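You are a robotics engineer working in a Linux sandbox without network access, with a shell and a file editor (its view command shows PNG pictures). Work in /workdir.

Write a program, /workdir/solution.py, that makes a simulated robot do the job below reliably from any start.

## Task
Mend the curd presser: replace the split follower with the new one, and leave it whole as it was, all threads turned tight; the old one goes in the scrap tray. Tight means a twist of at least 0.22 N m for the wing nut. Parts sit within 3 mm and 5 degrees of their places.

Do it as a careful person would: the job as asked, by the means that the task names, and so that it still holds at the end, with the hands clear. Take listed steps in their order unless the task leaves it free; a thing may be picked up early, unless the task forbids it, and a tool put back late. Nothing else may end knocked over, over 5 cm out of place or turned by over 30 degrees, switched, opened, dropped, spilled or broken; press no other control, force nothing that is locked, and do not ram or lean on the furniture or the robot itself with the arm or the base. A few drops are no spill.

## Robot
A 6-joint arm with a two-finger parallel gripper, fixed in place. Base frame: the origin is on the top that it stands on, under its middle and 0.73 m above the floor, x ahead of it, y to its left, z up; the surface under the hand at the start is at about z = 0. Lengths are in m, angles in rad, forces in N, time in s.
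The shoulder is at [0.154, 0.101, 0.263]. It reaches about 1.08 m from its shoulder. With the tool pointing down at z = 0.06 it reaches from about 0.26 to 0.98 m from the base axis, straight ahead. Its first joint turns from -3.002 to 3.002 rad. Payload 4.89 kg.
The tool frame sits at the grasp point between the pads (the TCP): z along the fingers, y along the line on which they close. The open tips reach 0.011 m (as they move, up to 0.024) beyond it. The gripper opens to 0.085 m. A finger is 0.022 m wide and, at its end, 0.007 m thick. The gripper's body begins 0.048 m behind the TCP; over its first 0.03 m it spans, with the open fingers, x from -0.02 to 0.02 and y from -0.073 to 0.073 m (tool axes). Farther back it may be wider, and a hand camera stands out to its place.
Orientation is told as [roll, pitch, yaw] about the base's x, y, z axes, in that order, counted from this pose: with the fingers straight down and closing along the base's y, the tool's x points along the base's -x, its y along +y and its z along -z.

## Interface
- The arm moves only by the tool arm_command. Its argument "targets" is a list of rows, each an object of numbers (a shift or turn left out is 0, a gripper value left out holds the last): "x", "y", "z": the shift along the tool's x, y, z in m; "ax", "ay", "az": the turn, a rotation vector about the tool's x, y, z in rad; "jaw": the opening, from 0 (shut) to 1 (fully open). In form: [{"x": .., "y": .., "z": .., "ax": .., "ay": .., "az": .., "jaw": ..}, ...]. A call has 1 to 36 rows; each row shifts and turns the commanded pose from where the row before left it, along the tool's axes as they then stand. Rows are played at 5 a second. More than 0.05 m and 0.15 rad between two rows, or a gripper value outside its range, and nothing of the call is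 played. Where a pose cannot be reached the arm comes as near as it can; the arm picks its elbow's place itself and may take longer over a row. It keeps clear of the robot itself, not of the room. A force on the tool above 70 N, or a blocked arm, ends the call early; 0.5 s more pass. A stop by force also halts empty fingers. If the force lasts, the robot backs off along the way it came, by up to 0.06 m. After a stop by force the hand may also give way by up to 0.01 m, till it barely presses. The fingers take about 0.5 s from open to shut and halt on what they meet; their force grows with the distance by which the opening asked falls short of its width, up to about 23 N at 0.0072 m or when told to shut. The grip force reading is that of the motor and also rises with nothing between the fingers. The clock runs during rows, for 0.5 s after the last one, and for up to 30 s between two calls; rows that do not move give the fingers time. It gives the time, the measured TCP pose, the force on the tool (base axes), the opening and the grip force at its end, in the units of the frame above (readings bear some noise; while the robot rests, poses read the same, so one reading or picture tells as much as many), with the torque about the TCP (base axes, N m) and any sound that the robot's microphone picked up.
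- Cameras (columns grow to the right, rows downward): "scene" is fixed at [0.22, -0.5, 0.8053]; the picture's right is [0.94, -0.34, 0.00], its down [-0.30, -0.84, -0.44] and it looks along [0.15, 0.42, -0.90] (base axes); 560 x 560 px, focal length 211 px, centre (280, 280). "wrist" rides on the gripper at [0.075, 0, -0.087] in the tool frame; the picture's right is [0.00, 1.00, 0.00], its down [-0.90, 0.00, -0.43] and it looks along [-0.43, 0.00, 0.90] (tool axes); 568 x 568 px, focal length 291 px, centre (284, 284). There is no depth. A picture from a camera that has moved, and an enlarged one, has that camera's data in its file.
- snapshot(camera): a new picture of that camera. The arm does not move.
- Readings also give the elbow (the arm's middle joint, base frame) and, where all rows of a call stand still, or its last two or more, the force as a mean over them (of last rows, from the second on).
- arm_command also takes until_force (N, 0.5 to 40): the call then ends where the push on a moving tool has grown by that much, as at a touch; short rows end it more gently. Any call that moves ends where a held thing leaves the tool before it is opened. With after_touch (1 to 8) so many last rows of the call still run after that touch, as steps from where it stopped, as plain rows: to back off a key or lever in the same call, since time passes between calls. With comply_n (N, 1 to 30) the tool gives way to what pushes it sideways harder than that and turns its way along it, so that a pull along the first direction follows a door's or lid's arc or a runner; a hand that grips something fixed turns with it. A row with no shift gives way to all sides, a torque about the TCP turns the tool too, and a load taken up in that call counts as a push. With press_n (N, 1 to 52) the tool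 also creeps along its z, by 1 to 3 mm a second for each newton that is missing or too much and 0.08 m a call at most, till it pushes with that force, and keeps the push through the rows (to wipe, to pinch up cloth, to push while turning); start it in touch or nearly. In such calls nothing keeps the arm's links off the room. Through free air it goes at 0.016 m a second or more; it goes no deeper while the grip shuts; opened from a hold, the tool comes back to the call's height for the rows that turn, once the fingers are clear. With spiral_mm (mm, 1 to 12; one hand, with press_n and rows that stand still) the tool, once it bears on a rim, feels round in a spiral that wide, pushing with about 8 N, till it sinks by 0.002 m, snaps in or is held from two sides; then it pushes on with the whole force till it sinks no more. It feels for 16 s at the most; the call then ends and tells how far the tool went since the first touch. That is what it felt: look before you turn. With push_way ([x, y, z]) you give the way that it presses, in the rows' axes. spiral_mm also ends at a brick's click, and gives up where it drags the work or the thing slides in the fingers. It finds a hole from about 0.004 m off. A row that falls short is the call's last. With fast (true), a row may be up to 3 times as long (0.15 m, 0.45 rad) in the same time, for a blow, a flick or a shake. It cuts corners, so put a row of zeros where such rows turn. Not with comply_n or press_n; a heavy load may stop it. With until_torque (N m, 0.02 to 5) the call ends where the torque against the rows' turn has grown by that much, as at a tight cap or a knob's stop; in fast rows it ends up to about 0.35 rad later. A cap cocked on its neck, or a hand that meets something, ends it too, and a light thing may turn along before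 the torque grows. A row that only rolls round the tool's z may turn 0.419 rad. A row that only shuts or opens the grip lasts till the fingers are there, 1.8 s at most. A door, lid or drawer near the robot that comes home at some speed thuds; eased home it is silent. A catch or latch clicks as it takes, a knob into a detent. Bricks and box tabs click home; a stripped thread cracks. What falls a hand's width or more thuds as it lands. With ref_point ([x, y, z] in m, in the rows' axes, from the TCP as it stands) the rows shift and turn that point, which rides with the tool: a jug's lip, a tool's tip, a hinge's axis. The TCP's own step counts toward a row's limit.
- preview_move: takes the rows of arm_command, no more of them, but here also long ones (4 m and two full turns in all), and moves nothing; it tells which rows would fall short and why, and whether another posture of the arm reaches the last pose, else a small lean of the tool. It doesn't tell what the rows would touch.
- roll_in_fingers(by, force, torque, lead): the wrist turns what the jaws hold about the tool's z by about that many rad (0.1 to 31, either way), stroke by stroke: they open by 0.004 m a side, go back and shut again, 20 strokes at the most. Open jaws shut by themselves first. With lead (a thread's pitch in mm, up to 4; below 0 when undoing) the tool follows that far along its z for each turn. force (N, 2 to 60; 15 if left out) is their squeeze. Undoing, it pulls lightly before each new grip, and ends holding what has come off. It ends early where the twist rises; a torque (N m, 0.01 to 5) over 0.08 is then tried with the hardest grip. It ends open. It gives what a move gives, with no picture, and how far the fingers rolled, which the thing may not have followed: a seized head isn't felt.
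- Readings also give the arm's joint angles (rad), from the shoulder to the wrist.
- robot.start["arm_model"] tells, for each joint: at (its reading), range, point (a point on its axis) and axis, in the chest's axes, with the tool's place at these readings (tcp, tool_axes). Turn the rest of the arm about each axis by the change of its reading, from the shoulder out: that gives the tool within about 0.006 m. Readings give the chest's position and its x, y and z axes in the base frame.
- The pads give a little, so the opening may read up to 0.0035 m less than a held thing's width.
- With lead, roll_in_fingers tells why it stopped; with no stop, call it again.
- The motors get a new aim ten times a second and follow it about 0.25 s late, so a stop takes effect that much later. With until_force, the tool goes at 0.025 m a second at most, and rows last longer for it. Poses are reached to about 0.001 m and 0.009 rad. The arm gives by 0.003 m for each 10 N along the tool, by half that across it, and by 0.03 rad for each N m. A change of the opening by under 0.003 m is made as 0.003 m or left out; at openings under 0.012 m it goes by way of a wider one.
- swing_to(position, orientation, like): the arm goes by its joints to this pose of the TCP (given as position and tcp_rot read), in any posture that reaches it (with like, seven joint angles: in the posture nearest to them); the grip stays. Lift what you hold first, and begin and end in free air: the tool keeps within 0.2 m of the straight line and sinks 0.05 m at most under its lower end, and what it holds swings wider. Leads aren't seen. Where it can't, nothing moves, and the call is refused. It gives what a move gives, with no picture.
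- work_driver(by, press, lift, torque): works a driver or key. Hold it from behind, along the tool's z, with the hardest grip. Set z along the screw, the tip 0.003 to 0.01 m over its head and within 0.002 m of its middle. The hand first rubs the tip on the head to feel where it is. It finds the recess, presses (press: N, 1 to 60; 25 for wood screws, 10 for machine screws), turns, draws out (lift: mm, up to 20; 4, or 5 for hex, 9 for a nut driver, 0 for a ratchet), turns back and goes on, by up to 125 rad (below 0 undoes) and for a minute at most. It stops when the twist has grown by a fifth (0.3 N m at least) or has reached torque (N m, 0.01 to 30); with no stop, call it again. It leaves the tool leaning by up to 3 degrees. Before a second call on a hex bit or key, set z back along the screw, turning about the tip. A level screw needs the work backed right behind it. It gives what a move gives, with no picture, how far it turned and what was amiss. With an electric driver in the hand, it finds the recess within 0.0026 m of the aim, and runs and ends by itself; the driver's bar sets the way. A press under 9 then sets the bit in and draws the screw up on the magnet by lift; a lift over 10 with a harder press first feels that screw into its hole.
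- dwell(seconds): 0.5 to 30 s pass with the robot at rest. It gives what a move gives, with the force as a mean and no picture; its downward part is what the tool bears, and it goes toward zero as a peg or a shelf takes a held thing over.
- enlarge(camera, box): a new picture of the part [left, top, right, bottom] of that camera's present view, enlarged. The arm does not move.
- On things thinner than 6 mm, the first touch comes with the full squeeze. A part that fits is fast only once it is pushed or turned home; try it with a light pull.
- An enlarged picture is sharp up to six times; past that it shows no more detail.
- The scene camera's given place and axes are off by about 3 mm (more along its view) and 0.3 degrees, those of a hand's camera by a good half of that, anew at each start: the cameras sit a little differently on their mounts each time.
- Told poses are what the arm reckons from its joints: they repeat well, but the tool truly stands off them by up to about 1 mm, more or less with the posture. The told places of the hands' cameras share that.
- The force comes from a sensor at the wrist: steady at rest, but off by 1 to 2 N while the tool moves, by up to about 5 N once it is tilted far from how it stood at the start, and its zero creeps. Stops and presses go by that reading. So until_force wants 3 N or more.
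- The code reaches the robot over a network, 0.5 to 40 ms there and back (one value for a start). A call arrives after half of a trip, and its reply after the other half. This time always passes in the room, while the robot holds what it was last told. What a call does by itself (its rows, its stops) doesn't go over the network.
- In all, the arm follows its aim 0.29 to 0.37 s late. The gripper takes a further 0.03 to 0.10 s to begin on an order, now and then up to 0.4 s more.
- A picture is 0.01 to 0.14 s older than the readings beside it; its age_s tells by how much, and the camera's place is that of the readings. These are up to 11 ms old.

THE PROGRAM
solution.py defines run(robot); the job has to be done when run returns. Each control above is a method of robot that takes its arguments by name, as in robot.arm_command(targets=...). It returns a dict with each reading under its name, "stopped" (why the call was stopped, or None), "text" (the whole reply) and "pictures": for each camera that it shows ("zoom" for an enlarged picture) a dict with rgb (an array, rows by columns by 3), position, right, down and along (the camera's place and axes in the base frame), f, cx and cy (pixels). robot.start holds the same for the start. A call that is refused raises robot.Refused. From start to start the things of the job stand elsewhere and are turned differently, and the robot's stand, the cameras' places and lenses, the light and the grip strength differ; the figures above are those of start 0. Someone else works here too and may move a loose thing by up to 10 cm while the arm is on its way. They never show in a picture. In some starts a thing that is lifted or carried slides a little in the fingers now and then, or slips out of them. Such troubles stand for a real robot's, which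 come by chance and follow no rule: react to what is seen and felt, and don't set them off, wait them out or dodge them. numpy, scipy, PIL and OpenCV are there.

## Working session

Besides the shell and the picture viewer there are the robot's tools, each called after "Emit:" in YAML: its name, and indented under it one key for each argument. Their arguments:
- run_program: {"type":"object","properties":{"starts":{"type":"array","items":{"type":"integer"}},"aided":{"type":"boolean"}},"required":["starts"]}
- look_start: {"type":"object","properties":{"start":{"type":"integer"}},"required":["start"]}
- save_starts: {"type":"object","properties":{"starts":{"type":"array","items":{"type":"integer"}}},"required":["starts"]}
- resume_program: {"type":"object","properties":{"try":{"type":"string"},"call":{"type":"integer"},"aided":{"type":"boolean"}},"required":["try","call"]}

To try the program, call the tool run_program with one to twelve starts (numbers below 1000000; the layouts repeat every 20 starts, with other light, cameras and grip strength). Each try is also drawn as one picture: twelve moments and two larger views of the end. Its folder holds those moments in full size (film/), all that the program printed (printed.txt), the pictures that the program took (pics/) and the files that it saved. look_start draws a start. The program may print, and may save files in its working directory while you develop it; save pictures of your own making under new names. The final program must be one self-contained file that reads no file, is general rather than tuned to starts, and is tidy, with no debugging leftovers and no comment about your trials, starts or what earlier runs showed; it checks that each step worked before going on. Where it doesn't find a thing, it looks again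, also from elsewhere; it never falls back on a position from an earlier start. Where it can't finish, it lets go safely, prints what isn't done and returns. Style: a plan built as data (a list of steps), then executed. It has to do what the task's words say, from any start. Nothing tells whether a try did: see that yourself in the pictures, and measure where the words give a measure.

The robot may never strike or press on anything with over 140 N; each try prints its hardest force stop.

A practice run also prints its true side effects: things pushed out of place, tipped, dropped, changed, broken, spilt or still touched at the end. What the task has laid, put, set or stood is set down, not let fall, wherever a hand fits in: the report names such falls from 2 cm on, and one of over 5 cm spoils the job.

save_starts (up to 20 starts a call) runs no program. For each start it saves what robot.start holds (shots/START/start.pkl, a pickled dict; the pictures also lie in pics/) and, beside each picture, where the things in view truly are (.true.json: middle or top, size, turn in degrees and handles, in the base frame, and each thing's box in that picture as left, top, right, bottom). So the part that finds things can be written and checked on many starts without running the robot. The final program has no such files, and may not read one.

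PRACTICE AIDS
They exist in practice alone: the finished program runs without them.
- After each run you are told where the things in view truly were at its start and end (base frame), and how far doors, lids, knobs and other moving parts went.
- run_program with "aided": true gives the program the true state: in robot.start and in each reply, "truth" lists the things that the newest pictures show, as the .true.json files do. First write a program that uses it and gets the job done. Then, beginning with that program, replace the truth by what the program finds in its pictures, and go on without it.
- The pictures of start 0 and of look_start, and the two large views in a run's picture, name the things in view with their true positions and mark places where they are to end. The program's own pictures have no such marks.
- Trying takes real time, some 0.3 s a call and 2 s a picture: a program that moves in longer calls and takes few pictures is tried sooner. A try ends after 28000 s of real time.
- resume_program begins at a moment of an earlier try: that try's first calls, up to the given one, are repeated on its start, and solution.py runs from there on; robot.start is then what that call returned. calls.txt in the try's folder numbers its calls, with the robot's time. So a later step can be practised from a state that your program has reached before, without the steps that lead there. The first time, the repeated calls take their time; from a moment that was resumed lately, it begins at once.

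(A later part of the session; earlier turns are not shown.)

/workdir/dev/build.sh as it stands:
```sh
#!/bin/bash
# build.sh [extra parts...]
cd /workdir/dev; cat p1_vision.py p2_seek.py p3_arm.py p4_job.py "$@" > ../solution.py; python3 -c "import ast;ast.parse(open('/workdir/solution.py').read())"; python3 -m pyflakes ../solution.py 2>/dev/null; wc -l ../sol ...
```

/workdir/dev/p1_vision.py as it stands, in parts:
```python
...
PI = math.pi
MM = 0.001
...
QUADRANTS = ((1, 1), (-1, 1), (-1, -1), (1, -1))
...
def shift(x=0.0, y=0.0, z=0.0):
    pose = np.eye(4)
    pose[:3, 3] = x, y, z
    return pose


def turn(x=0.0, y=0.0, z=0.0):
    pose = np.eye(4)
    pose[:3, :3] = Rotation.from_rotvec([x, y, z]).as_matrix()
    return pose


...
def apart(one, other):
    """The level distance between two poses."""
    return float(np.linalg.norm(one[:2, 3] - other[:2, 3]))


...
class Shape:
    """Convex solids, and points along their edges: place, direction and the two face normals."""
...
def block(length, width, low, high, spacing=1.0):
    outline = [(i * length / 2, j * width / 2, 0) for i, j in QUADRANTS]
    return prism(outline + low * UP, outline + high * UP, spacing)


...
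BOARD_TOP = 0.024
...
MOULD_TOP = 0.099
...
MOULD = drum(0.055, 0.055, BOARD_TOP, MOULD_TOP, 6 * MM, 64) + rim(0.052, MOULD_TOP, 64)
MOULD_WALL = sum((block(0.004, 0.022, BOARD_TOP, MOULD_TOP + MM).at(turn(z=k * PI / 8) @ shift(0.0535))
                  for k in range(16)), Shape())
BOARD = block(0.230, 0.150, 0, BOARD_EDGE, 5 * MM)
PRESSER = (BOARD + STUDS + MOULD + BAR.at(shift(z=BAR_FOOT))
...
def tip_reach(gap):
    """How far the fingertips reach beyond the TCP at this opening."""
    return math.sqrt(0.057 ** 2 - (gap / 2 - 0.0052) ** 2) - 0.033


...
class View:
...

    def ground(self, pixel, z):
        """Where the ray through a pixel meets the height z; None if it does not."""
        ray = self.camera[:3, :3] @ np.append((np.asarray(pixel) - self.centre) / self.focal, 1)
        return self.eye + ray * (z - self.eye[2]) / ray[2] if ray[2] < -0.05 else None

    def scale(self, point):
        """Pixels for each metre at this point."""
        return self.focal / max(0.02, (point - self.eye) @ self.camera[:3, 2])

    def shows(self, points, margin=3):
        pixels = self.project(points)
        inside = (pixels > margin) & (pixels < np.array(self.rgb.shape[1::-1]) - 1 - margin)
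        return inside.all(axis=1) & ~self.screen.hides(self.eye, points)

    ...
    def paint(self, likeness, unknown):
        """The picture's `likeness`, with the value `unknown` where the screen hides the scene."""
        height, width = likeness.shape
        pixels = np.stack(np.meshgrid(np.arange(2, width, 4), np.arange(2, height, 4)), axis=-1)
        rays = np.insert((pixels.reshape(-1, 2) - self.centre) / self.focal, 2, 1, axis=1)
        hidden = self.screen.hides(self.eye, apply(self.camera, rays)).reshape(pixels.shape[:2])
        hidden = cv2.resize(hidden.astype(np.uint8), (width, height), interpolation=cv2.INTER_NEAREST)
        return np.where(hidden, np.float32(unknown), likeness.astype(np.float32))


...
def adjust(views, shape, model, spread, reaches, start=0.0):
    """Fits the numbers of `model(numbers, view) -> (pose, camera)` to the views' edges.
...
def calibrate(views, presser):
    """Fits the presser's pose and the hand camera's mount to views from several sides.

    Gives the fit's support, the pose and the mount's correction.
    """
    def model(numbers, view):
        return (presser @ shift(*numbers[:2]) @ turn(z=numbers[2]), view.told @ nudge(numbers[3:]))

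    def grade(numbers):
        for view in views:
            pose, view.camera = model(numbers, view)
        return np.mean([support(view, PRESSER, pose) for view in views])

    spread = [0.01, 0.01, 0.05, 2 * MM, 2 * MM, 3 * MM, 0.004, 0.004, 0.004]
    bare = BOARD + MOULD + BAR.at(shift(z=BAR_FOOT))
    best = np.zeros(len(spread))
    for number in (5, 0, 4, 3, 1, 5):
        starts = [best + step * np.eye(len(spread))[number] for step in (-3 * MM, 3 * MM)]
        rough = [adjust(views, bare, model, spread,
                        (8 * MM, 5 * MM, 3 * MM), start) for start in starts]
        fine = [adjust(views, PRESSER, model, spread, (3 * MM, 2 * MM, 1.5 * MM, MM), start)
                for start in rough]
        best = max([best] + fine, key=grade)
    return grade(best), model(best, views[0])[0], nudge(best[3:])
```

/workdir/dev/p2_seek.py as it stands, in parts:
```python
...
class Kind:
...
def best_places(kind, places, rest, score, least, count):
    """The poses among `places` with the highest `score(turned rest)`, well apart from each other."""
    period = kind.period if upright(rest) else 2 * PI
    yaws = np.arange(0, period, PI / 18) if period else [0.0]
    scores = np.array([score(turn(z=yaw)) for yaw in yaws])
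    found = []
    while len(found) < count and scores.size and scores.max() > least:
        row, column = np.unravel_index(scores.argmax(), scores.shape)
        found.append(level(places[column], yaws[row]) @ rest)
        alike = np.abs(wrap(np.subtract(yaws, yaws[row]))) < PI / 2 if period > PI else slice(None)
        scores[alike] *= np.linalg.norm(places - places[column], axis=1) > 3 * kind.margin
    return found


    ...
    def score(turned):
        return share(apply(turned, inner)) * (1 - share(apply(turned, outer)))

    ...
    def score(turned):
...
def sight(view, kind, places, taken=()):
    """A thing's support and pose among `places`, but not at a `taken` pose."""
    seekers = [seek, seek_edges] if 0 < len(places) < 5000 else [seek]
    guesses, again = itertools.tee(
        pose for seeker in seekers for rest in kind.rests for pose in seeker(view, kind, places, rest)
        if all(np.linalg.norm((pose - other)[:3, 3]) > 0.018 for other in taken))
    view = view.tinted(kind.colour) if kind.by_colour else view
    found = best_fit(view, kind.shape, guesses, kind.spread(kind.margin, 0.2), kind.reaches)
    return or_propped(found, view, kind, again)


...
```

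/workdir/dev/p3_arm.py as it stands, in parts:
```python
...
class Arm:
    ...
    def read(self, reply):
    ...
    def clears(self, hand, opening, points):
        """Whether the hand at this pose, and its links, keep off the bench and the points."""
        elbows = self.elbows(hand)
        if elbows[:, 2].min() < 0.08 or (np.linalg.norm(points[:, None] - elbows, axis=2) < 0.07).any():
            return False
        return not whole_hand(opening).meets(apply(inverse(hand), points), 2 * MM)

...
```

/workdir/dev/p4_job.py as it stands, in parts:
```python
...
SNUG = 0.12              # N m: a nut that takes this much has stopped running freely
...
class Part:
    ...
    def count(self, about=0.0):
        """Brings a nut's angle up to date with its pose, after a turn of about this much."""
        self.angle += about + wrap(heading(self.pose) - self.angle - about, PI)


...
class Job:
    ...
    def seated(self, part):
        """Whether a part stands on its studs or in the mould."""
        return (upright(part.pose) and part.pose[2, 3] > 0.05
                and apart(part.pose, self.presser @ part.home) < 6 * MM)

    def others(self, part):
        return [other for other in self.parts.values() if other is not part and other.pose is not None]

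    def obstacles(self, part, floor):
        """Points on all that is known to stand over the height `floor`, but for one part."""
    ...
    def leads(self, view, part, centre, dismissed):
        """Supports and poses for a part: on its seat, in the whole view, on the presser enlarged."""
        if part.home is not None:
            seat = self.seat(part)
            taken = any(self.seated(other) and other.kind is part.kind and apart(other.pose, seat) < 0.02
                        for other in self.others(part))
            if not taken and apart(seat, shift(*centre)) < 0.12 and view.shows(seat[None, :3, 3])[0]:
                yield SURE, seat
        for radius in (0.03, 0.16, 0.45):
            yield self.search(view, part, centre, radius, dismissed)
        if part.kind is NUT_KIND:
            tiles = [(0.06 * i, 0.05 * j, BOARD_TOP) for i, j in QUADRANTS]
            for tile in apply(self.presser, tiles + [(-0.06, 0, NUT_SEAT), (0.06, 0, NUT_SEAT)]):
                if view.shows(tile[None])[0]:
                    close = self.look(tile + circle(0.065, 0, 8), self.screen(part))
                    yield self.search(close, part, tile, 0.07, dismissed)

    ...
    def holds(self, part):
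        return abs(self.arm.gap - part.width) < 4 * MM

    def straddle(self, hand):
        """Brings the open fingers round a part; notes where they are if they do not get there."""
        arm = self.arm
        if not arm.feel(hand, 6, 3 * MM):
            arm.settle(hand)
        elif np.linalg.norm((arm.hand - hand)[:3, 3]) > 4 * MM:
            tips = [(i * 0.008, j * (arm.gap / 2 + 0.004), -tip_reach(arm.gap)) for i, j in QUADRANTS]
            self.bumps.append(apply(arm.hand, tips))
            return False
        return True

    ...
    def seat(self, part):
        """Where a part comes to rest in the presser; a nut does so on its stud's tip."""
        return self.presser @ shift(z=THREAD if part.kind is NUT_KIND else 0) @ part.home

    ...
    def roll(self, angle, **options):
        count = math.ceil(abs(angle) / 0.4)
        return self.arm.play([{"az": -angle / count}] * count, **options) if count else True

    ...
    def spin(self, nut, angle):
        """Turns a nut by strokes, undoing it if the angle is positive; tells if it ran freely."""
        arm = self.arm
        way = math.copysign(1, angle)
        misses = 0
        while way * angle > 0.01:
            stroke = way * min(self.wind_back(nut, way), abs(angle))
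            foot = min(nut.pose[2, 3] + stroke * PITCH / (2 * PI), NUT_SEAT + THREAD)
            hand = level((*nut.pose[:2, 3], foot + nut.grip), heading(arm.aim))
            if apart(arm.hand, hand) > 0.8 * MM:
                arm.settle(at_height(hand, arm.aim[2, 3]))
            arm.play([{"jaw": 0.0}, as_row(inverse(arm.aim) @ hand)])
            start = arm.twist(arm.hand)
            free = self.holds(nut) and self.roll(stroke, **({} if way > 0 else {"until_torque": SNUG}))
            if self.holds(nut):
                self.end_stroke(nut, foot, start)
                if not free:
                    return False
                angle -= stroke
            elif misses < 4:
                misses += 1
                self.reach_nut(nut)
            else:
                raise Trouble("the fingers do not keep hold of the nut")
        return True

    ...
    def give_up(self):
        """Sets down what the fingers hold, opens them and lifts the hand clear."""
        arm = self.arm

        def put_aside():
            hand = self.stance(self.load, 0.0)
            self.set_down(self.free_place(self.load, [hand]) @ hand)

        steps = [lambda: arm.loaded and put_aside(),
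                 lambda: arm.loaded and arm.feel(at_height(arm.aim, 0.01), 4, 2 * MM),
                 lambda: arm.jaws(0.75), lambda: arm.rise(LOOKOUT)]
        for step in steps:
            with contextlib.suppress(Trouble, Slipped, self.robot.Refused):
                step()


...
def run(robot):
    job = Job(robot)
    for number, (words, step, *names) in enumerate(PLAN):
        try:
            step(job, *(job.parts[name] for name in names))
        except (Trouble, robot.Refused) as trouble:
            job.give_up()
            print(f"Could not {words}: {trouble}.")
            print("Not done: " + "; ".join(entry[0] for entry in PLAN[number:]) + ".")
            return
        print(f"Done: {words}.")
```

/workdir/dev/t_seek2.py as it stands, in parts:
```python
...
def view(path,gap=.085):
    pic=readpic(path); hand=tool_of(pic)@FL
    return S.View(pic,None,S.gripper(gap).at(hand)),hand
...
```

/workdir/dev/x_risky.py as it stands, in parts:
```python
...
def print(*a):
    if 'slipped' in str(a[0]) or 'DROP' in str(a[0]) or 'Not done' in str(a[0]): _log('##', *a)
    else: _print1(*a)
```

```bash
cd /workdir/dev && python3 - <<'E'
import ast
def sub(f,pairs):
    s=open(f).read()
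    for a,b in pairs:
        assert s.count(a)==1,(f,a,s.count(a))
        s=s.replace(a,b)
    open(f,'w').write(s)
sub('p1_vision.py',[
('''MOULD_WALL = sum((block(0.004, 0.022, BOARD_TOP, MOULD_TOP + MM).at(turn(z=k * PI / 8) @ shift(0.0535))
                  for k in range(16)), Shape())
''','''STAVE = block(0.004, 0.022, BOARD_TOP, MOULD_TOP + MM).at(shift(0.0535))
MOULD_WALL = sum((STAVE.at(turn(z=k * PI / 8)) for k in range(16)), Shape())
'''),
('''        hidden = cv2.resize(hidden.astype(np.uint8), (width, height), interpolation=cv2.INTER_NEAREST)
''','''        hidden = cv2.resize(hidden.astype(np.uint8), (width, height),
                            interpolation=cv2.INTER_NEAREST)
'''),
('''        rough = [adjust(views, bare, model, spread,
                        (8 * MM, 5 * MM, 3 * MM), start) for start in starts]
''','''        rough = [adjust(views, bare, model, spread, (8 * MM, 5 * MM, 3 * MM), start)
                 for start in starts]
''')])
sub('p2_seek.py',[
('"""The poses among `places` with the highest `score(turned rest)`, well apart from each other."""','"""The poses among `places` with the highest `score(turned rest)`, well apart."""'),
('''        pose for seeker in seekers for rest in kind.rests for pose in seeker(view, kind, places, rest)
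''','''        pose for seeker, rest in itertools.product(seekers, kind.rests)
        for pose in seeker(view, kind, places, rest)
''')])
sub('p3_arm.py',[
('(np.linalg.norm(points[:, None] - elbows, axis=2) < 0.07).any()','(cdist(points, elbows) < 0.07).any()')])
sub('p4_job.py',[
('''        return [other for other in self.parts.values() if other is not part and other.pose is not None]
''','''        return [other for other in self.parts.values()
                if other is not part and other.pose is not None]
'''),
('"""Supports and poses for a part: on its seat, in the whole view, on the presser enlarged."""','"""Supports and poses for a part: on its seat, in the view, on the presser enlarged."""'),
('''            taken = any(self.seated(other) and other.kind is part.kind and apart(other.pose, seat) < 0.02
                        for other in self.others(part))
            if not taken and apart(seat, shift(*centre)) < 0.12 and view.shows(seat[None, :3, 3])[0]:
''','''            taken = any(self.seated(other) and apart(other.pose, seat) < 0.02
                        for other in self.others(part) if other.kind is part.kind)
            near = apart(seat, shift(*centre)) < 0.12
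            if near and not taken and view.shows(seat[None, :3, 3])[0]:
'''),
('''            tips = [(i * 0.008, j * (arm.gap / 2 + 0.004), -tip_reach(arm.gap)) for i, j in QUADRANTS]
''','''            tips = [(i * 0.008, j * (arm.gap / 2 + 0.004), -tip_reach(arm.gap))
                    for i, j in QUADRANTS]
'''),
('''            free = self.holds(nut) and self.roll(stroke, **({} if way > 0 else {"until_torque": SNUG}))
''','''            free = self.holds(nut) and self.roll(stroke, **guard)
'''),
('''        misses = 0
        while way * angle > 0.01:
''','''        guard = {} if way > 0 else {"until_torque": SNUG}
        misses = 0
        while way * angle > 0.01:
''')])
import subprocess; subprocess.run(['./build.sh'])
src=open('/workdir/solution.py').read(); t=ast.parse(src)
at={m.attr for m in ast.walk(t) if isinstance(m,ast.Attribute)}
for c in t.body:
    if isinstance(c,ast.ClassDef):
        for f in c.body:
            if isinstance(f,ast.FunctionDef) and f.name not in at and not f.name.startswith('__'): print('unused method',c.name,f.name)
print([i for i,l in enumerate(src.split('\n'),1) if len(l)>100])
E
```

```text
1726 ../solution.py
unused method View ground
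[]
```

```bash
cd /workdir/dev && python3 - <<'E'
def sub(f,pairs):
    s=open(f).read()
    for a,b in pairs:
        assert s.count(a)==1,(f,a,s.count(a))
        s=s.replace(a,b)
    open(f,'w').write(s)
s=open('p1_vision.py').read()
a=s.index('    def ground(self, pixel, z):'); b=s.index('    def scale(self, point):')
open('p1_vision.py','w').write(s[:a]+s[b:])
sub('p4_job.py',[
('''        except (Trouble, robot.Refused) as trouble:
''','''        except Exception as trouble:    # whatever it is, the hand has to let go safely
'''),
('''            with contextlib.suppress(Trouble, Slipped, self.robot.Refused):
''','''            with contextlib.suppress(Exception):
''')])
E
./build.sh && mkdir -p bak5 && cp p*.py bak5/ && cp ../solution.py bak5/solution.py && grep -n "DEV\|pickle\|open(" ../solution.py
```

```text
1721 ../solution.py
```

Emit:
run_program:
  starts: [100,101,102,103,104,105,106,107,108,109]

```text
start 100: the program ran to its end; ended at 1027 s after 924 calls; force stops 0; side effects: none; picture: runs/038_start100/film.png
truly, at the start (base frame, m): curd mould middle [0.3, -0.42, 0.062], turned -90.0 degrees; new follower middle [0.135, -0.546, 0.033], turned -158.0 degrees; cross bar middle [0.3, -0.42, 0.147], turned -90.0 degrees; wing nut middle [0.3, -0.335, 0.166], turned -90.0 degrees; wing nut middle [0.3, -0.505, 0.166], turned -90.0 degrees; split follower middle [0.3, -0.42, 0.105], turned -90.0 degrees; scrap top [0.405, -0.15, 0.004], turned -90.0 degrees
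truly, at the end (base frame, m): curd mould middle [0.3, -0.42, 0.061], turned -90.0 degrees; new follower middle [0.3, -0.421, 0.105], turned 168.0 degrees; cross bar middle [0.3, -0.421, 0.147], turned -90.0 degrees; wing nut middle [0.3, -0.335, 0.166], turned 57.0 degrees; wing nut middle [0.3, -0.505, 0.166], turned 52.0 degrees; split follower middle [0.406, -0.149, 0.037], turned -90.0 degrees; scrap top [0.405, -0.15, 0.004], turned -90.0 degrees; leaflet middle [0.507, -0.759, 0.133], turned -91.0 degrees
Done: find the presser, the tray and the new follower.
Done: unscrew the near nut.
  it slipped from the fingers
Done: lay the near nut aside.
Done: unscrew the far nut.
Done: lay the far nut aside.
Done: lay the cross bar aside.
Done: put the split follower in the scrap tray.
Done: put the new follower in the mould.
Done: put the cross bar on the studs.
Done: put the far nut on its stud.
Done: screw the far nut down.
Done: put the near nut on its stud.
Done: screw the near nut down.
  it holds 0.50 N m
Done: tighten the near nut.
  it holds 0.58 N m
Done: tighten the far nut.
Done: check the presser.
Done: lift the hand clear.

start 101: the program ran to its end; ended at 942 s after 1308 calls; force stops 0; side effects: none; picture: runs/038_start101/film.png
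truly, at the start (base frame, m): curd mould middle [0.25, -0.47, 0.062], turned -90.0 degrees; new follower middle [0.121, -0.676, 0.033], turned 158.0 degrees; cross bar middle [0.25, -0.47, 0.147], turned -90.0 degrees; wing nut middle [0.25, -0.385, 0.166], turned -90.0 degrees; wing nut middle [0.25, -0.555, 0.166], turned -90.0 degrees; split follower middle [0.25, -0.47, 0.105], turned -90.0 degrees; scrap top [0.355, -0.2, 0.004], turned -90.0 degrees
truly, at the end (base frame, m): curd mould middle [0.25, -0.47, 0.061], turned -90.0 degrees; new follower middle [0.25, -0.47, 0.105], turned 164.0 degrees; cross bar middle [0.251, -0.471, 0.147], turned -90.0 degrees; wing nut middle [0.25, -0.385, 0.166], turned 57.0 degrees; wing nut middle [0.25, -0.555, 0.166], turned -125.0 degrees; leaflet middle [0.496, -0.774, 0.133], turned -99.0 degrees
Done: find the presser, the tray and the new follower.
Done: unscrew the near nut.
Done: lay the near nut aside.
Done: unscrew the far nut.
Done: lay the far nut aside.
Done: lay the cross bar aside.
Done: put the split follower in the scrap tray.
Done: put the new follower in the mould.
Done: put the cross bar on the studs.
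Done: put the far nut on its stud.
Done: screw the far nut down.
Done: put the near nut on its stud.
Done: screw the near nut down.
  it holds 0.52 N m
Done: tighten the near nut.
  it holds 0.54 N m
Done: tighten the far nut.
Done: check the presser.
Done: lift the hand clear.

start 102: the program ran to its end; ended at 950 s after 1286 calls; force stops 0; side effects: none; picture: runs/038_start102/film.png
truly, at the start (base frame, m): curd mould middle [0.2, -0.57, 0.062], turned -90.0 degrees; new follower middle [0.178, -0.83, 0.033], turned 125.0 degrees; cross bar middle [0.2, -0.57, 0.147], turned -90.0 degrees; wing nut middle [0.2, -0.485, 0.166], turned -90.0 degrees; wing nut middle [0.2, -0.655, 0.166], turned -90.0 degrees; split follower middle [0.2, -0.57, 0.105], turned -90.0 degrees; scrap top [0.305, -0.3, 0.004], turned -90.0 degrees
truly, at the end (base frame, m): curd mould middle [0.2, -0.57, 0.061], turned -90.0 degrees; new follower middle [0.2, -0.57, 0.105], turned 123.0 degrees; cross bar middle [0.2, -0.571, 0.147], turned -91.0 degrees; wing nut middle [0.2, -0.485, 0.166], turned -126.0 degrees; wing nut middle [0.2, -0.655, 0.166], turned -126.0 degrees; split follower middle [0.307, -0.3, 0.037], turned -90.0 degrees; scrap top [0.305, -0.3, 0.004], turned -90.0 degrees; leaflet middle [0.432, -0.891, 0.133], turned -99.0 degrees
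Done: find the presser, the tray and the new follower.
Done: unscrew the near nut.
Done: lay the near nut aside.
Done: unscrew the far nut.
Done: lay the far nut aside.
Done: lay the cross bar aside.
Done: put the split follower in the scrap tray.
Done: put the new follower in the mould.
Done: put the cross bar on the studs.
Done: put the far nut on its stud.
Done: screw the far nut down.
Done: put the near nut on its stud.
Done: screw the near nut down.
  it holds 0.51 N m
Done: tighten the near nut.
  it holds 0.53 N m
Done: tighten the far nut.
Done: check the presser.
Done: lift the hand clear.

start 103: the program ran to its end; ended at 934 s after 963 calls; force stops 0; side effects: none; picture: runs/038_start103/film.png
truly, at the start (base frame, m): curd mould middle [0.25, -0.42, 0.062], turned -90.0 degrees; new follower middle [0.23, -0.65, 0.033], turned 169.0 degrees; cross bar middle [0.25, -0.42, 0.147], turned -90.0 degrees; wing nut middle [0.25, -0.335, 0.166], turned -90.0 degrees; wing nut middle [0.25, -0.505, 0.166], turned -90.0 degrees; split follower middle [0.25, -0.42, 0.105], turned -90.0 degrees; scrap top [0.355, -0.15, 0.004], turned -90.0 degrees; leaflet middle [0.516, -0.596, 0.133], turned -84.0 degrees; scrap tray middle [0.355, -0.15, 0.015], turned -90.0 degrees
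truly, at the end (base frame, m): curd mould middle [0.25, -0.42, 0.061], turned -90.0 degrees; new follower middle [0.25, -0.42, 0.105], turned 120.0 degrees; cross bar middle [0.251, -0.421, 0.147], turned -90.0 degrees; wing nut middle [0.25, -0.335, 0.166], turned -125.0 degrees; wing nut middle [0.25, -0.505, 0.166], turned -128.0 degrees; split follower middle [0.356, -0.15, 0.037], turned -90.0 degrees; scrap top [0.355, -0.15, 0.004], turned -90.0 degrees; leaflet middle [0.516, -0.596, 0.133], turned -84.0 degrees
Done: find the presser, the tray and the new follower.
Done: unscrew the near nut.
Done: lay the near nut aside.
Done: unscrew the far nut.
Done: lay the far nut aside.
Done: lay the cross bar aside.
Done: put the split follower in the scrap tray.
Done: put the new follower in the mould.
Done: put the cross bar on the studs.
Done: put the far nut on its stud.
Done: screw the far nut down.
Done: put the near nut on its stud.
Done: screw the near nut down.
  it holds 0.56 N m
Done: tighten the near nut.
  it holds 0.51 N m
Done: tighten the far nut.
Done: check the presser.
Done: lift the hand clear.

start 104: the program ran to its end; ended at 958 s after 756 calls; force stops 0; side effects: none; picture: runs/038_start104/film.png
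truly, at the start (base frame, m): curd mould middle [0.3, -0.52, 0.062], turned -90.0 degrees; new follower middle [0.205, -0.75, 0.033], turned 0.0 degrees; cross bar middle [0.3, -0.52, 0.147], turned -90.0 degrees; wing nut middle [0.3, -0.435, 0.166], turned -90.0 degrees; wing nut middle [0.3, -0.605, 0.166], turned -90.0 degrees; split follower middle [0.3, -0.52, 0.105], turned -90.0 degrees; scrap top [0.405, -0.25, 0.004], turned -90.0 degrees; scrap tray middle [0.405, -0.25, 0.015], turned -90.0 degrees
truly, at the end (base frame, m): curd mould middle [0.3, -0.52, 0.061], turned -90.0 degrees; new follower middle [0.3, -0.521, 0.105], turned -23.0 degrees; cross bar middle [0.3, -0.521, 0.147], turned -90.0 degrees; wing nut middle [0.3, -0.435, 0.166], turned 58.0 degrees; wing nut middle [0.3, -0.605, 0.166], turned -123.0 degrees; split follower middle [0.406, -0.25, 0.037], turned -90.0 degrees; scrap top [0.405, -0.25, 0.004], turned -90.0 degrees; leaflet middle [0.512, -0.791, 0.133], turned -90.0 degrees
Done: find the presser, the tray and the new follower.
Done: unscrew the near nut.
Done: lay the near nut aside.
Done: unscrew the far nut.
Done: lay the far nut aside.
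Done: lay the cross bar aside.
Done: put the split follower in the scrap tray.
Done: put the new follower in the mould.
Done: put the cross bar on the studs.
Done: put the far nut on its stud.
Done: screw the far nut down.
Done: put the near nut on its stud.
Done: screw the near nut down.
  it holds 0.51 N m
Done: tighten the near nut.
  it holds 0.51 N m
Done: tighten the far nut.
Done: check the presser.
Done: lift the hand clear.

start 105: the program ran to its end; ended at 637 s after 673 calls; force stops 0; side effects: none; picture: runs/038_start105/film.png
truly, at the start (base frame, m): curd mould middle [0.3, -0.52, 0.062], turned -90.0 degrees; new follower middle [0.218, -0.821, 0.033], turned -50.0 degrees; cross bar middle [0.3, -0.52, 0.147], turned -90.0 degrees; wing nut middle [0.3, -0.435, 0.166], turned -90.0 degrees; wing nut middle [0.3, -0.605, 0.166], turned -90.0 degrees; split follower middle [0.3, -0.52, 0.105], turned -90.0 degrees; scrap top [0.405, -0.25, 0.004], turned -90.0 degrees; scrap tray middle [0.405, -0.25, 0.015], turned -90.0 degrees
truly, at the end (base frame, m): curd mould middle [0.3, -0.52, 0.062], turned -90.0 degrees; new follower middle [0.299, -0.52, 0.105], turned -51.0 degrees; cross bar middle [0.06, -0.635, 0.009], turned -89.0 degrees; wing nut middle [0.13, -0.52, 0.011], turned -90.0 degrees; wing nut middle [0.131, -0.62, 0.011], turned -90.0 degrees; split follower middle [0.406, -0.249, 0.037], turned -90.0 degrees; scrap top [0.405, -0.25, 0.004], turned -90.0 degrees
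Done: find the presser, the tray and the new follower.
Done: unscrew the near nut.
Done: lay the near nut aside.
Done: unscrew the far nut.
Done: lay the far nut aside.
Done: lay the cross bar aside.
Done: put the split follower in the scrap tray.
Done: put the new follower in the mould.
Could not put the cross bar on the studs: it does not go into its place.
Not done: put the cross bar on the studs; put the far nut on its stud; screw the far nut down; put the near nut on its stud; screw the near nut down; tighten the near nut; tighten the far nut; check the presser; lift the hand clear.

start 106: the program ran to its end; ended at 1360 s after 1046 calls; force stops 0; side effects: none; picture: runs/038_start106/film.png
truly, at the start (base frame, m): curd mould middle [0.57, 0.2, 0.062], turned 0.0 degrees; new follower middle [0.811, 0.202, 0.033], turned -72.0 degrees; cross bar middle [0.57, 0.2, 0.147], turned 0.0 degrees; wing nut middle [0.485, 0.2, 0.166], turned 0.0 degrees; wing nut middle [0.655, 0.2, 0.166], turned 0.0 degrees; split follower middle [0.57, 0.2, 0.105], turned 0.0 degrees; scrap top [0.3, 0.305, 0.004], turned 0.0 degrees; scrap tray middle [0.3, 0.305, 0.015], turned 0.0 degrees
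truly, at the end (base frame, m): curd mould middle [0.57, 0.2, 0.061], turned 0.0 degrees; new follower middle [0.57, 0.2, 0.105], turned -99.0 degrees; cross bar middle [0.57, 0.2, 0.147], turned 0.0 degrees; wing nut middle [0.485, 0.2, 0.166], turned -31.0 degrees; wing nut middle [0.655, 0.2, 0.166], turned -38.0 degrees; split follower middle [0.3, 0.307, 0.037], turned 0.0 degrees; scrap top [0.3, 0.305, 0.004], turned 0.0 degrees; leaflet middle [0.888, 0.467, 0.133], turned 7.0 degrees
Done: find the presser, the tray and the new follower.
Done: unscrew the near nut.
  it slipped from the fingers
  it slipped from the fingers
Done: lay the near nut aside.
Done: unscrew the far nut.
Done: lay the far nut aside.
Done: lay the cross bar aside.
Done: put the split follower in the scrap tray.
Done: put the new follower in the mould.
Done: put the cross bar on the studs.
Done: put the far nut on its stud.
Done: screw the far nut down.
  it slipped from the fingers
Done: put the near nut on its stud.
Done: screw the near nut down.
  it holds 0.51 N m
Done: tighten the near nut.
  it holds 0.60 N m
Done: tighten the far nut.
Done: check the presser.
Done: lift the hand clear.

start 107: the program ran to its end; ended at 433 s after 716 calls; force stops 0; side effects: none; picture: runs/038_start107/film.png
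truly, at the start (base frame, m): curd mould middle [0.25, -0.52, 0.062], turned -90.0 degrees; new follower middle [0.225, -0.781, 0.033], turned 170.0 degrees; cross bar middle [0.25, -0.52, 0.147], turned -90.0 degrees; wing nut middle [0.25, -0.435, 0.166], turned -90.0 degrees; wing nut middle [0.25, -0.605, 0.166], turned -90.0 degrees; split follower middle [0.25, -0.52, 0.105], turned -90.0 degrees; scrap top [0.355, -0.25, 0.004], turned -90.0 degrees
truly, at the end (base frame, m): curd mould middle [0.25, -0.52, 0.062], turned -90.0 degrees; new follower middle [0.225, -0.781, 0.033], turned 170.0 degrees; cross bar middle [-0.109, -0.787, 0.009], turned -90.0 degrees; wing nut middle [0.08, -0.68, 0.011], turned 90.0 degrees; wing nut middle [0.08, -0.779, 0.011], turned 90.0 degrees; split follower middle [0.25, -0.52, 0.105], turned -90.0 degrees; scrap top [0.355, -0.25, 0.004], turned -90.0 degrees
Done: find the presser, the tray and the new follower.
Done: unscrew the near nut.
Done: lay the near nut aside.
Done: unscrew the far nut.
Done: lay the far nut aside.
Could not lay the cross bar aside: it does not go into its place.
Not done: lay the cross bar aside; put the split follower in the scrap tray; put the new follower in the mould; put the cross bar on the studs; put the far nut on its stud; screw the far nut down; put the near nut on its stud; screw the near nut down; tighten the near nut; tighten the far nut; check the presser; lift the hand clear.

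start 108: the program ran to its end; ended at 969 s after 801 calls; force stops 0; side effects: none; picture: runs/038_start108/film.png
truly, at the start (base frame, m): curd mould middle [0.3, -0.52, 0.062], turned -90.0 degrees; new follower middle [0.296, -0.768, 0.033], turned -22.0 degrees; cross bar middle [0.3, -0.52, 0.147], turned -90.0 degrees; wing nut middle [0.3, -0.435, 0.166], turned -90.0 degrees; wing nut middle [0.3, -0.605, 0.166], turned -90.0 degrees; split follower middle [0.3, -0.52, 0.105], turned -90.0 degrees; scrap top [0.405, -0.25, 0.004], turned -90.0 degrees
truly, at the end (base frame, m): curd mould middle [0.3, -0.52, 0.061], turned -90.0 degrees; new follower middle [0.3, -0.52, 0.105], turned -47.0 degrees; cross bar middle [0.3, -0.52, 0.147], turned -90.0 degrees; wing nut middle [0.3, -0.435, 0.166], turned -125.0 degrees; wing nut middle [0.3, -0.605, 0.166], turned -122.0 degrees; leaflet middle [0.54, -0.866, 0.133], turned -73.0 degrees
Done: find the presser, the tray and the new follower.
Done: unscrew the near nut.
Done: lay the near nut aside.
Done: unscrew the far nut.
Done: lay the far nut aside.
Done: lay the cross bar aside.
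Done: put the split follower in the scrap tray.
Done: put the new follower in the mould.
Done: put the cross bar on the studs.
  it slipped from the fingers
Done: put the far nut on its stud.
Done: screw the far nut down.
Done: put the near nut on its stud.
Done: screw the near nut down.
  it holds 0.61 N m
Done: tighten the near nut.
  it holds 0.56 N m
Done: tighten the far nut.
Done: check the presser.
Done: lift the hand clear.

start 109: the program ran to its end; ended at 942 s after 1028 calls; force stops 0; side effects: none; picture: runs/038_start109/film.png
truly, at the start (base frame, m): curd mould middle [0.25, -0.52, 0.062], turned -90.0 degrees; new follower middle [0.167, -0.843, 0.033], turned 116.0 degrees; cross bar middle [0.25, -0.52, 0.147], turned -90.0 degrees; wing nut middle [0.25, -0.435, 0.166], turned -90.0 degrees; wing nut middle [0.25, -0.605, 0.166], turned -90.0 degrees; split follower middle [0.25, -0.52, 0.105], turned -90.0 degrees; scrap top [0.355, -0.25, 0.004], turned -90.0 degrees
truly, at the end (base frame, m): curd mould middle [0.25, -0.52, 0.061], turned -90.0 degrees; new follower middle [0.25, -0.521, 0.105], turned 117.0 degrees; cross bar middle [0.25, -0.52, 0.147], turned -90.0 degrees; wing nut middle [0.25, -0.435, 0.166], turned 50.0 degrees; wing nut middle [0.25, -0.605, 0.166], turned 56.0 degrees; split follower middle [0.356, -0.25, 0.037], turned -90.0 degrees; scrap top [0.355, -0.25, 0.004], turned -90.0 degrees; leaflet middle [0.554, -0.738, 0.133], turned -90.0 degrees
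Done: find the presser, the tray and the new follower.
Done: unscrew the near nut.
Done: lay the near nut aside.
Done: unscrew the far nut.
Done: lay the far nut aside.
Done: lay the cross bar aside.
Done: put the split follower in the scrap tray.
Done: put the new follower in the mould.
Done: put the cross bar on the studs.
Done: put the far nut on its stud.
Done: screw the far nut down.
Done: put the near nut on its stud.
Done: screw the near nut down.
  it holds 0.57 N m
Done: tighten the near nut.
  it holds 0.53 N m
Done: tighten the far nut.
Done: check the presser.
Done: lift the hand clear.
```

```bash
cd /workdir/runs && ls 038_start107 038_start107/pics | head -20; ls 038_start107/pics | wc -l; grep -v preview_move 038_start107/calls.txt | tail -60 | cut -c1-220
```

```text
038_start107:
calls.txt
film
film.png
pics
printed.txt
solution.py

038_start107/pics:
000_scene.json
000_scene.png
000_wrist.json
000_wrist.png
006_wrist.json
006_wrist.png
011_wrist.json
011_wrist.png
016_wrist.json
016_wrist.png
020_wrist.json
70
321 352.1 s dwell
322 352.1 s enlarge
323 354.8 s arm_command
326 357.5 s arm_command
327 358.5 s dwell
328 358.5 s snapshot
331 360.2 s arm_command
332 361.2 s dwell
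333 361.3 s snapshot
336 363.0 s arm_command
337 364.0 s dwell
338 364.0 s snapshot
414 366.4 s arm_command
416 368.9 s arm_command
417 369.9 s arm_command
418 371.0 s dwell
419 371.0 s snapshot
420 371.9 s arm_command
421 374.1 s arm_command
422 375.0 s arm_command
423 376.7 s arm_command
424 380.4 s arm_command
425 381.7 s arm_command
427 385.5 s arm_command
428 388.0 s arm_command
429 389.0 s dwell
430 389.1 s snapshot
431 390.0 s arm_command
432 390.9 s arm_command
433 392.4 s arm_command
434 393.4 s dwell
435 394.2 s arm_command
436 395.1 s arm_command
437 396.1 s dwell
438 396.1 s snapshot
439 397.1 s arm_command
440 398.7 s arm_command
441 399.7 s dwell
442 400.6 s arm_command
443 401.4 s arm_command
444 402.4 s dwell
445 402.4 s snapshot
446 403.4 s arm_command
447 404.7 s arm_command
448 405.7 s dwell
449 406.6 s arm_command
450 410.4 s arm_command
453 414.5 s arm_command
454 415.6 s dwell
455 415.6 s snapshot
458 417.9 s arm_command
459 418.9 s dwell
460 418.9 s snapshot
463 421.2 s arm_command
464 422.2 s dwell
465 422.3 s snapshot
713 428.8 s arm_command
714 430.1 s arm_command
715 431.3 s arm_command
716 433.0 s arm_command
```

View /workdir/runs/038_start107/film.png

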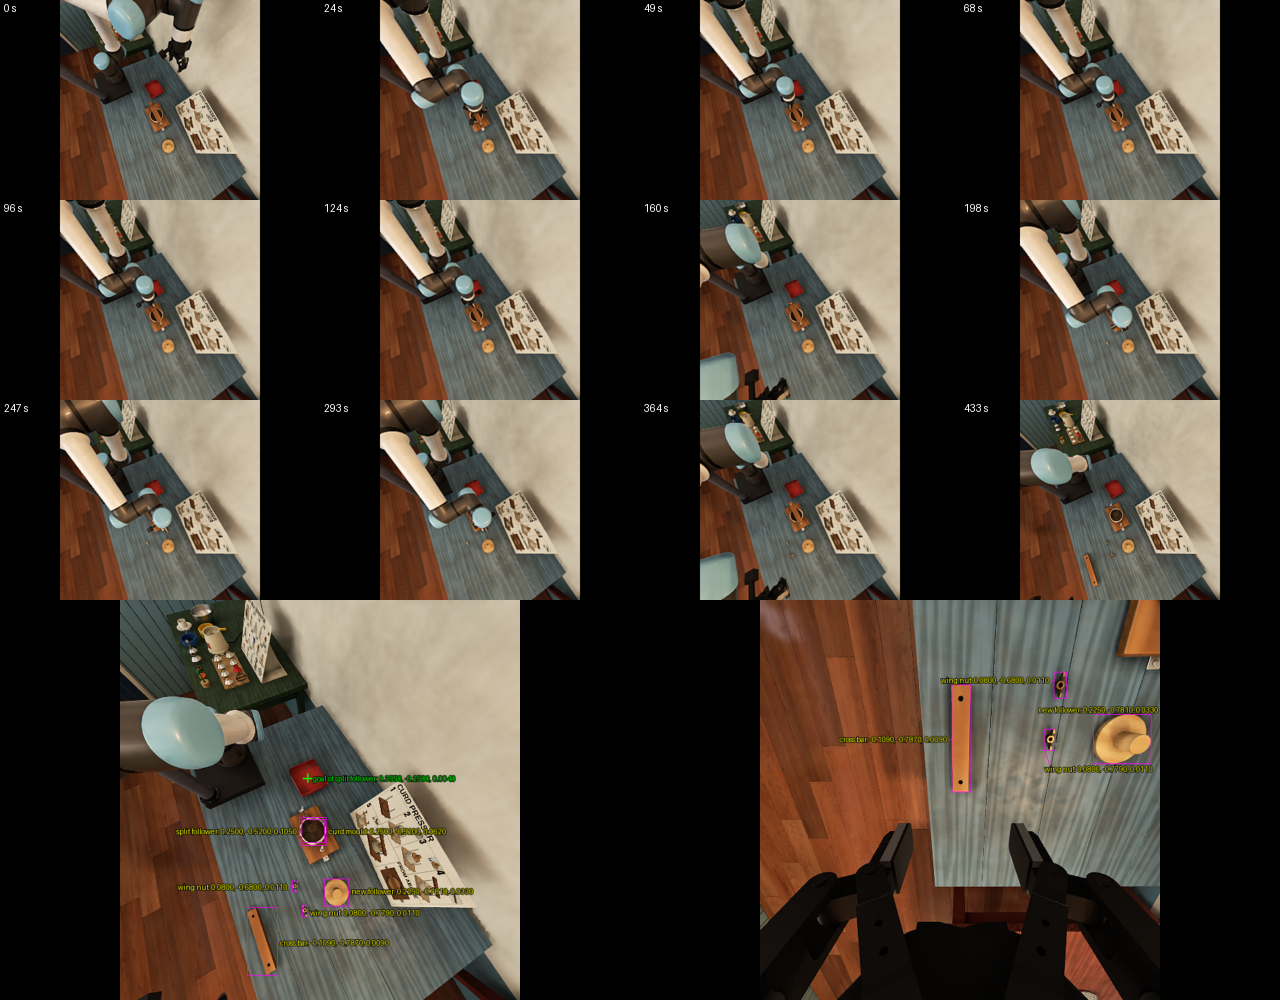

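```bash
cd /workdir/runs && python3 - <<'E'
import cv2,numpy as np,glob
a=[cv2.imread(f'038_start107/pics/{n}_wrist.png') for n in (419,430,438)]
fs=sorted(glob.glob('038_start105/pics/*wrist.png'))
print(fs[-16:])
b=[cv2.imread(f) for f in (fs[-12],fs[-11],fs[-4])]
cv2.imwrite('/workdir/dev/a.png',cv2.resize(np.vstack([np.hstack(a),np.hstack(b)]),None,fx=0.8,fy=0.8))
E
cd ../dev && ./build.sh p9_dev.py
```

```text
['038_start105/pics/407_wrist.png', '038_start105/pics/425_wrist.png', '038_start105/pics/450_wrist.png', '038_start105/pics/487_wrist.png', '038_start105/pics/497_wrist.png', '038_start105/pics/511_wrist.png', '038_start105/pics/521_wrist.png', '038_start105/pics/528_wrist.png', '038_start105/pics/535_wrist.png', '038_start105/pics/542_wrist.png', '038_start105/pics/550_wrist.png', '038_start105/pics/558_wrist.png', '038_start105/pics/569_wrist.png', '038_start105/pics/583_wrist.png', '038_start105/pics/588_wrist.png', '038_start105/pics/593_wrist.png']
1806 ../solution.py[ WARN:0@0.009] global loadsave.cpp:275 findDecoder imread_('038_start107/pics/419_wrist.png'): can't open/read file: check file path/integrity
[ WARN:0@0.009] global loadsave.cpp:275 findDecoder imread_('038_start107/pics/430_wrist.png'): can't open/read file: check file path/integrity
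[ WARN:0@0.009] global loadsave.cpp:275 findDecoder imread_('038_start107/pics/438_wrist.png'): can't open/read file: check file path/integrity
Traceback (most recent call last):
  File "<stdin>", line 6, in <module>
ValueError: all the input arrays must have same number of dimensions, but the array at index 0 has 2 dimension(s) and the array at index 1 has 3 dimension(s)
```

View /workdir/dev/a.png

```text
The path /workdir/dev/a.png does not exist. Please provide a valid path.
```

Emit:
run_program:
  starts: [105,107]
  aided: true

```text
start 105: the program ran to its end; ended at 953 s after 781 calls; force stops 0; side effects: none; picture: runs/039_start105/film.png
truly, at the start (base frame, m): curd mould middle [0.3, -0.52, 0.062], turned -90.0 degrees; new follower middle [0.218, -0.821, 0.033], turned -50.0 degrees; cross bar middle [0.3, -0.52, 0.147], turned -90.0 degrees; wing nut middle [0.3, -0.435, 0.166], turned -90.0 degrees; wing nut middle [0.3, -0.605, 0.166], turned -90.0 degrees; split follower middle [0.3, -0.52, 0.105], turned -90.0 degrees; scrap top [0.405, -0.25, 0.004], turned -90.0 degrees; scrap tray middle [0.405, -0.25, 0.015], turned -90.0 degrees
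truly, at the end (base frame, m): curd mould middle [0.3, -0.52, 0.061], turned -90.0 degrees; new follower middle [0.3, -0.52, 0.105], turned -51.0 degrees; cross bar middle [0.3, -0.521, 0.147], turned -90.0 degrees; wing nut middle [0.3, -0.435, 0.166], turned 57.0 degrees; wing nut middle [0.3, -0.605, 0.166], turned -124.0 degrees; split follower middle [0.406, -0.249, 0.037], turned -90.0 degrees; scrap top [0.405, -0.25, 0.004], turned -90.0 degrees; leaflet middle [0.547, -0.809, 0.133], turned -73.0 degrees
[907s]   it holds 0.51 N m
[936s]   it holds 0.52 N m
end at 953.4 calls 781

start 107: the program ran to its end; ended at 960 s after 874 calls; force stops 0; side effects: none; picture: runs/039_start107/film.png
truly, at the start (base frame, m): curd mould middle [0.25, -0.52, 0.062], turned -90.0 degrees; new follower middle [0.225, -0.781, 0.033], turned 170.0 degrees; cross bar middle [0.25, -0.52, 0.147], turned -90.0 degrees; wing nut middle [0.25, -0.435, 0.166], turned -90.0 degrees; wing nut middle [0.25, -0.605, 0.166], turned -90.0 degrees; split follower middle [0.25, -0.52, 0.105], turned -90.0 degrees; scrap top [0.355, -0.25, 0.004], turned -90.0 degrees
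truly, at the end (base frame, m): curd mould middle [0.25, -0.52, 0.061], turned -90.0 degrees; new follower middle [0.249, -0.52, 0.105], turned 168.0 degrees; cross bar middle [0.25, -0.52, 0.147], turned -91.0 degrees; wing nut middle [0.25, -0.435, 0.166], turned 53.0 degrees; wing nut middle [0.25, -0.605, 0.166], turned -123.0 degrees; leaflet middle [0.521, -0.736, 0.133], turned -97.0 degrees
[342s]   it slipped from the fingers
[913s]   it holds 0.63 N m
[942s]   it holds 0.52 N m
end at 960.2 calls 874
```

```bash
cd /workdir/runs && ls 038_start107/pics/*.png | tail -14 | tr '\n' ' '; python3 - <<'E'
import cv2,numpy as np,glob
fa=sorted(glob.glob('038_start107/pics/*wrist.png'))[-8:-3]
fb=sorted(glob.glob('038_start105/pics/*.png'))[-14:-3]
print(fa,fb)
r=lambda f: cv2.putText(cv2.resize(cv2.imread(f),(400,400)),f[-13:-4],(5,20),0,0.7,(255,255,0),2)
ims=[r(f) for f in fa+fb]
cv2.imwrite('/workdir/dev/a.png',np.vstack([np.hstack(ims[i:i+4]) for i in range(0,16,4)]))
E
```

```text
038_start107/pics/282_wrist.png 038_start107/pics/340_zoom.png 038_start107/pics/351_zoom.png 038_start107/pics/359_zoom.png 038_start107/pics/365_wrist.png 038_start107/pics/370_wrist.png 038_start107/pics/376_wrist.png 038_start107/pics/457_wrist.png 038_start107/pics/469_wrist.png 038_start107/pics/477_wrist.png 038_start107/pics/484_wrist.png 038_start107/pics/495_wrist.png 038_start107/pics/500_wrist.png 038_start107/pics/505_wrist.png ['038_start107/pics/376_wrist.png', '038_start107/pics/457_wrist.png', '038_start107/pics/469_wrist.png', '038_start107/pics/477_wrist.png', '038_start107/pics/484_wrist.png'] ['038_start105/pics/487_wrist.png', '038_start105/pics/489_zoom.png', '038_start105/pics/497_wrist.png', '038_start105/pics/511_wrist.png', '038_start105/pics/521_wrist.png',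 '038_start105/pics/528_wrist.png', '038_start105/pics/535_wrist.png', '038_start105/pics/542_wrist.png', '038_start105/pics/550_wrist.png', '038_start105/pics/558_wrist.png', '038_start105/pics/569_wrist.png']
```

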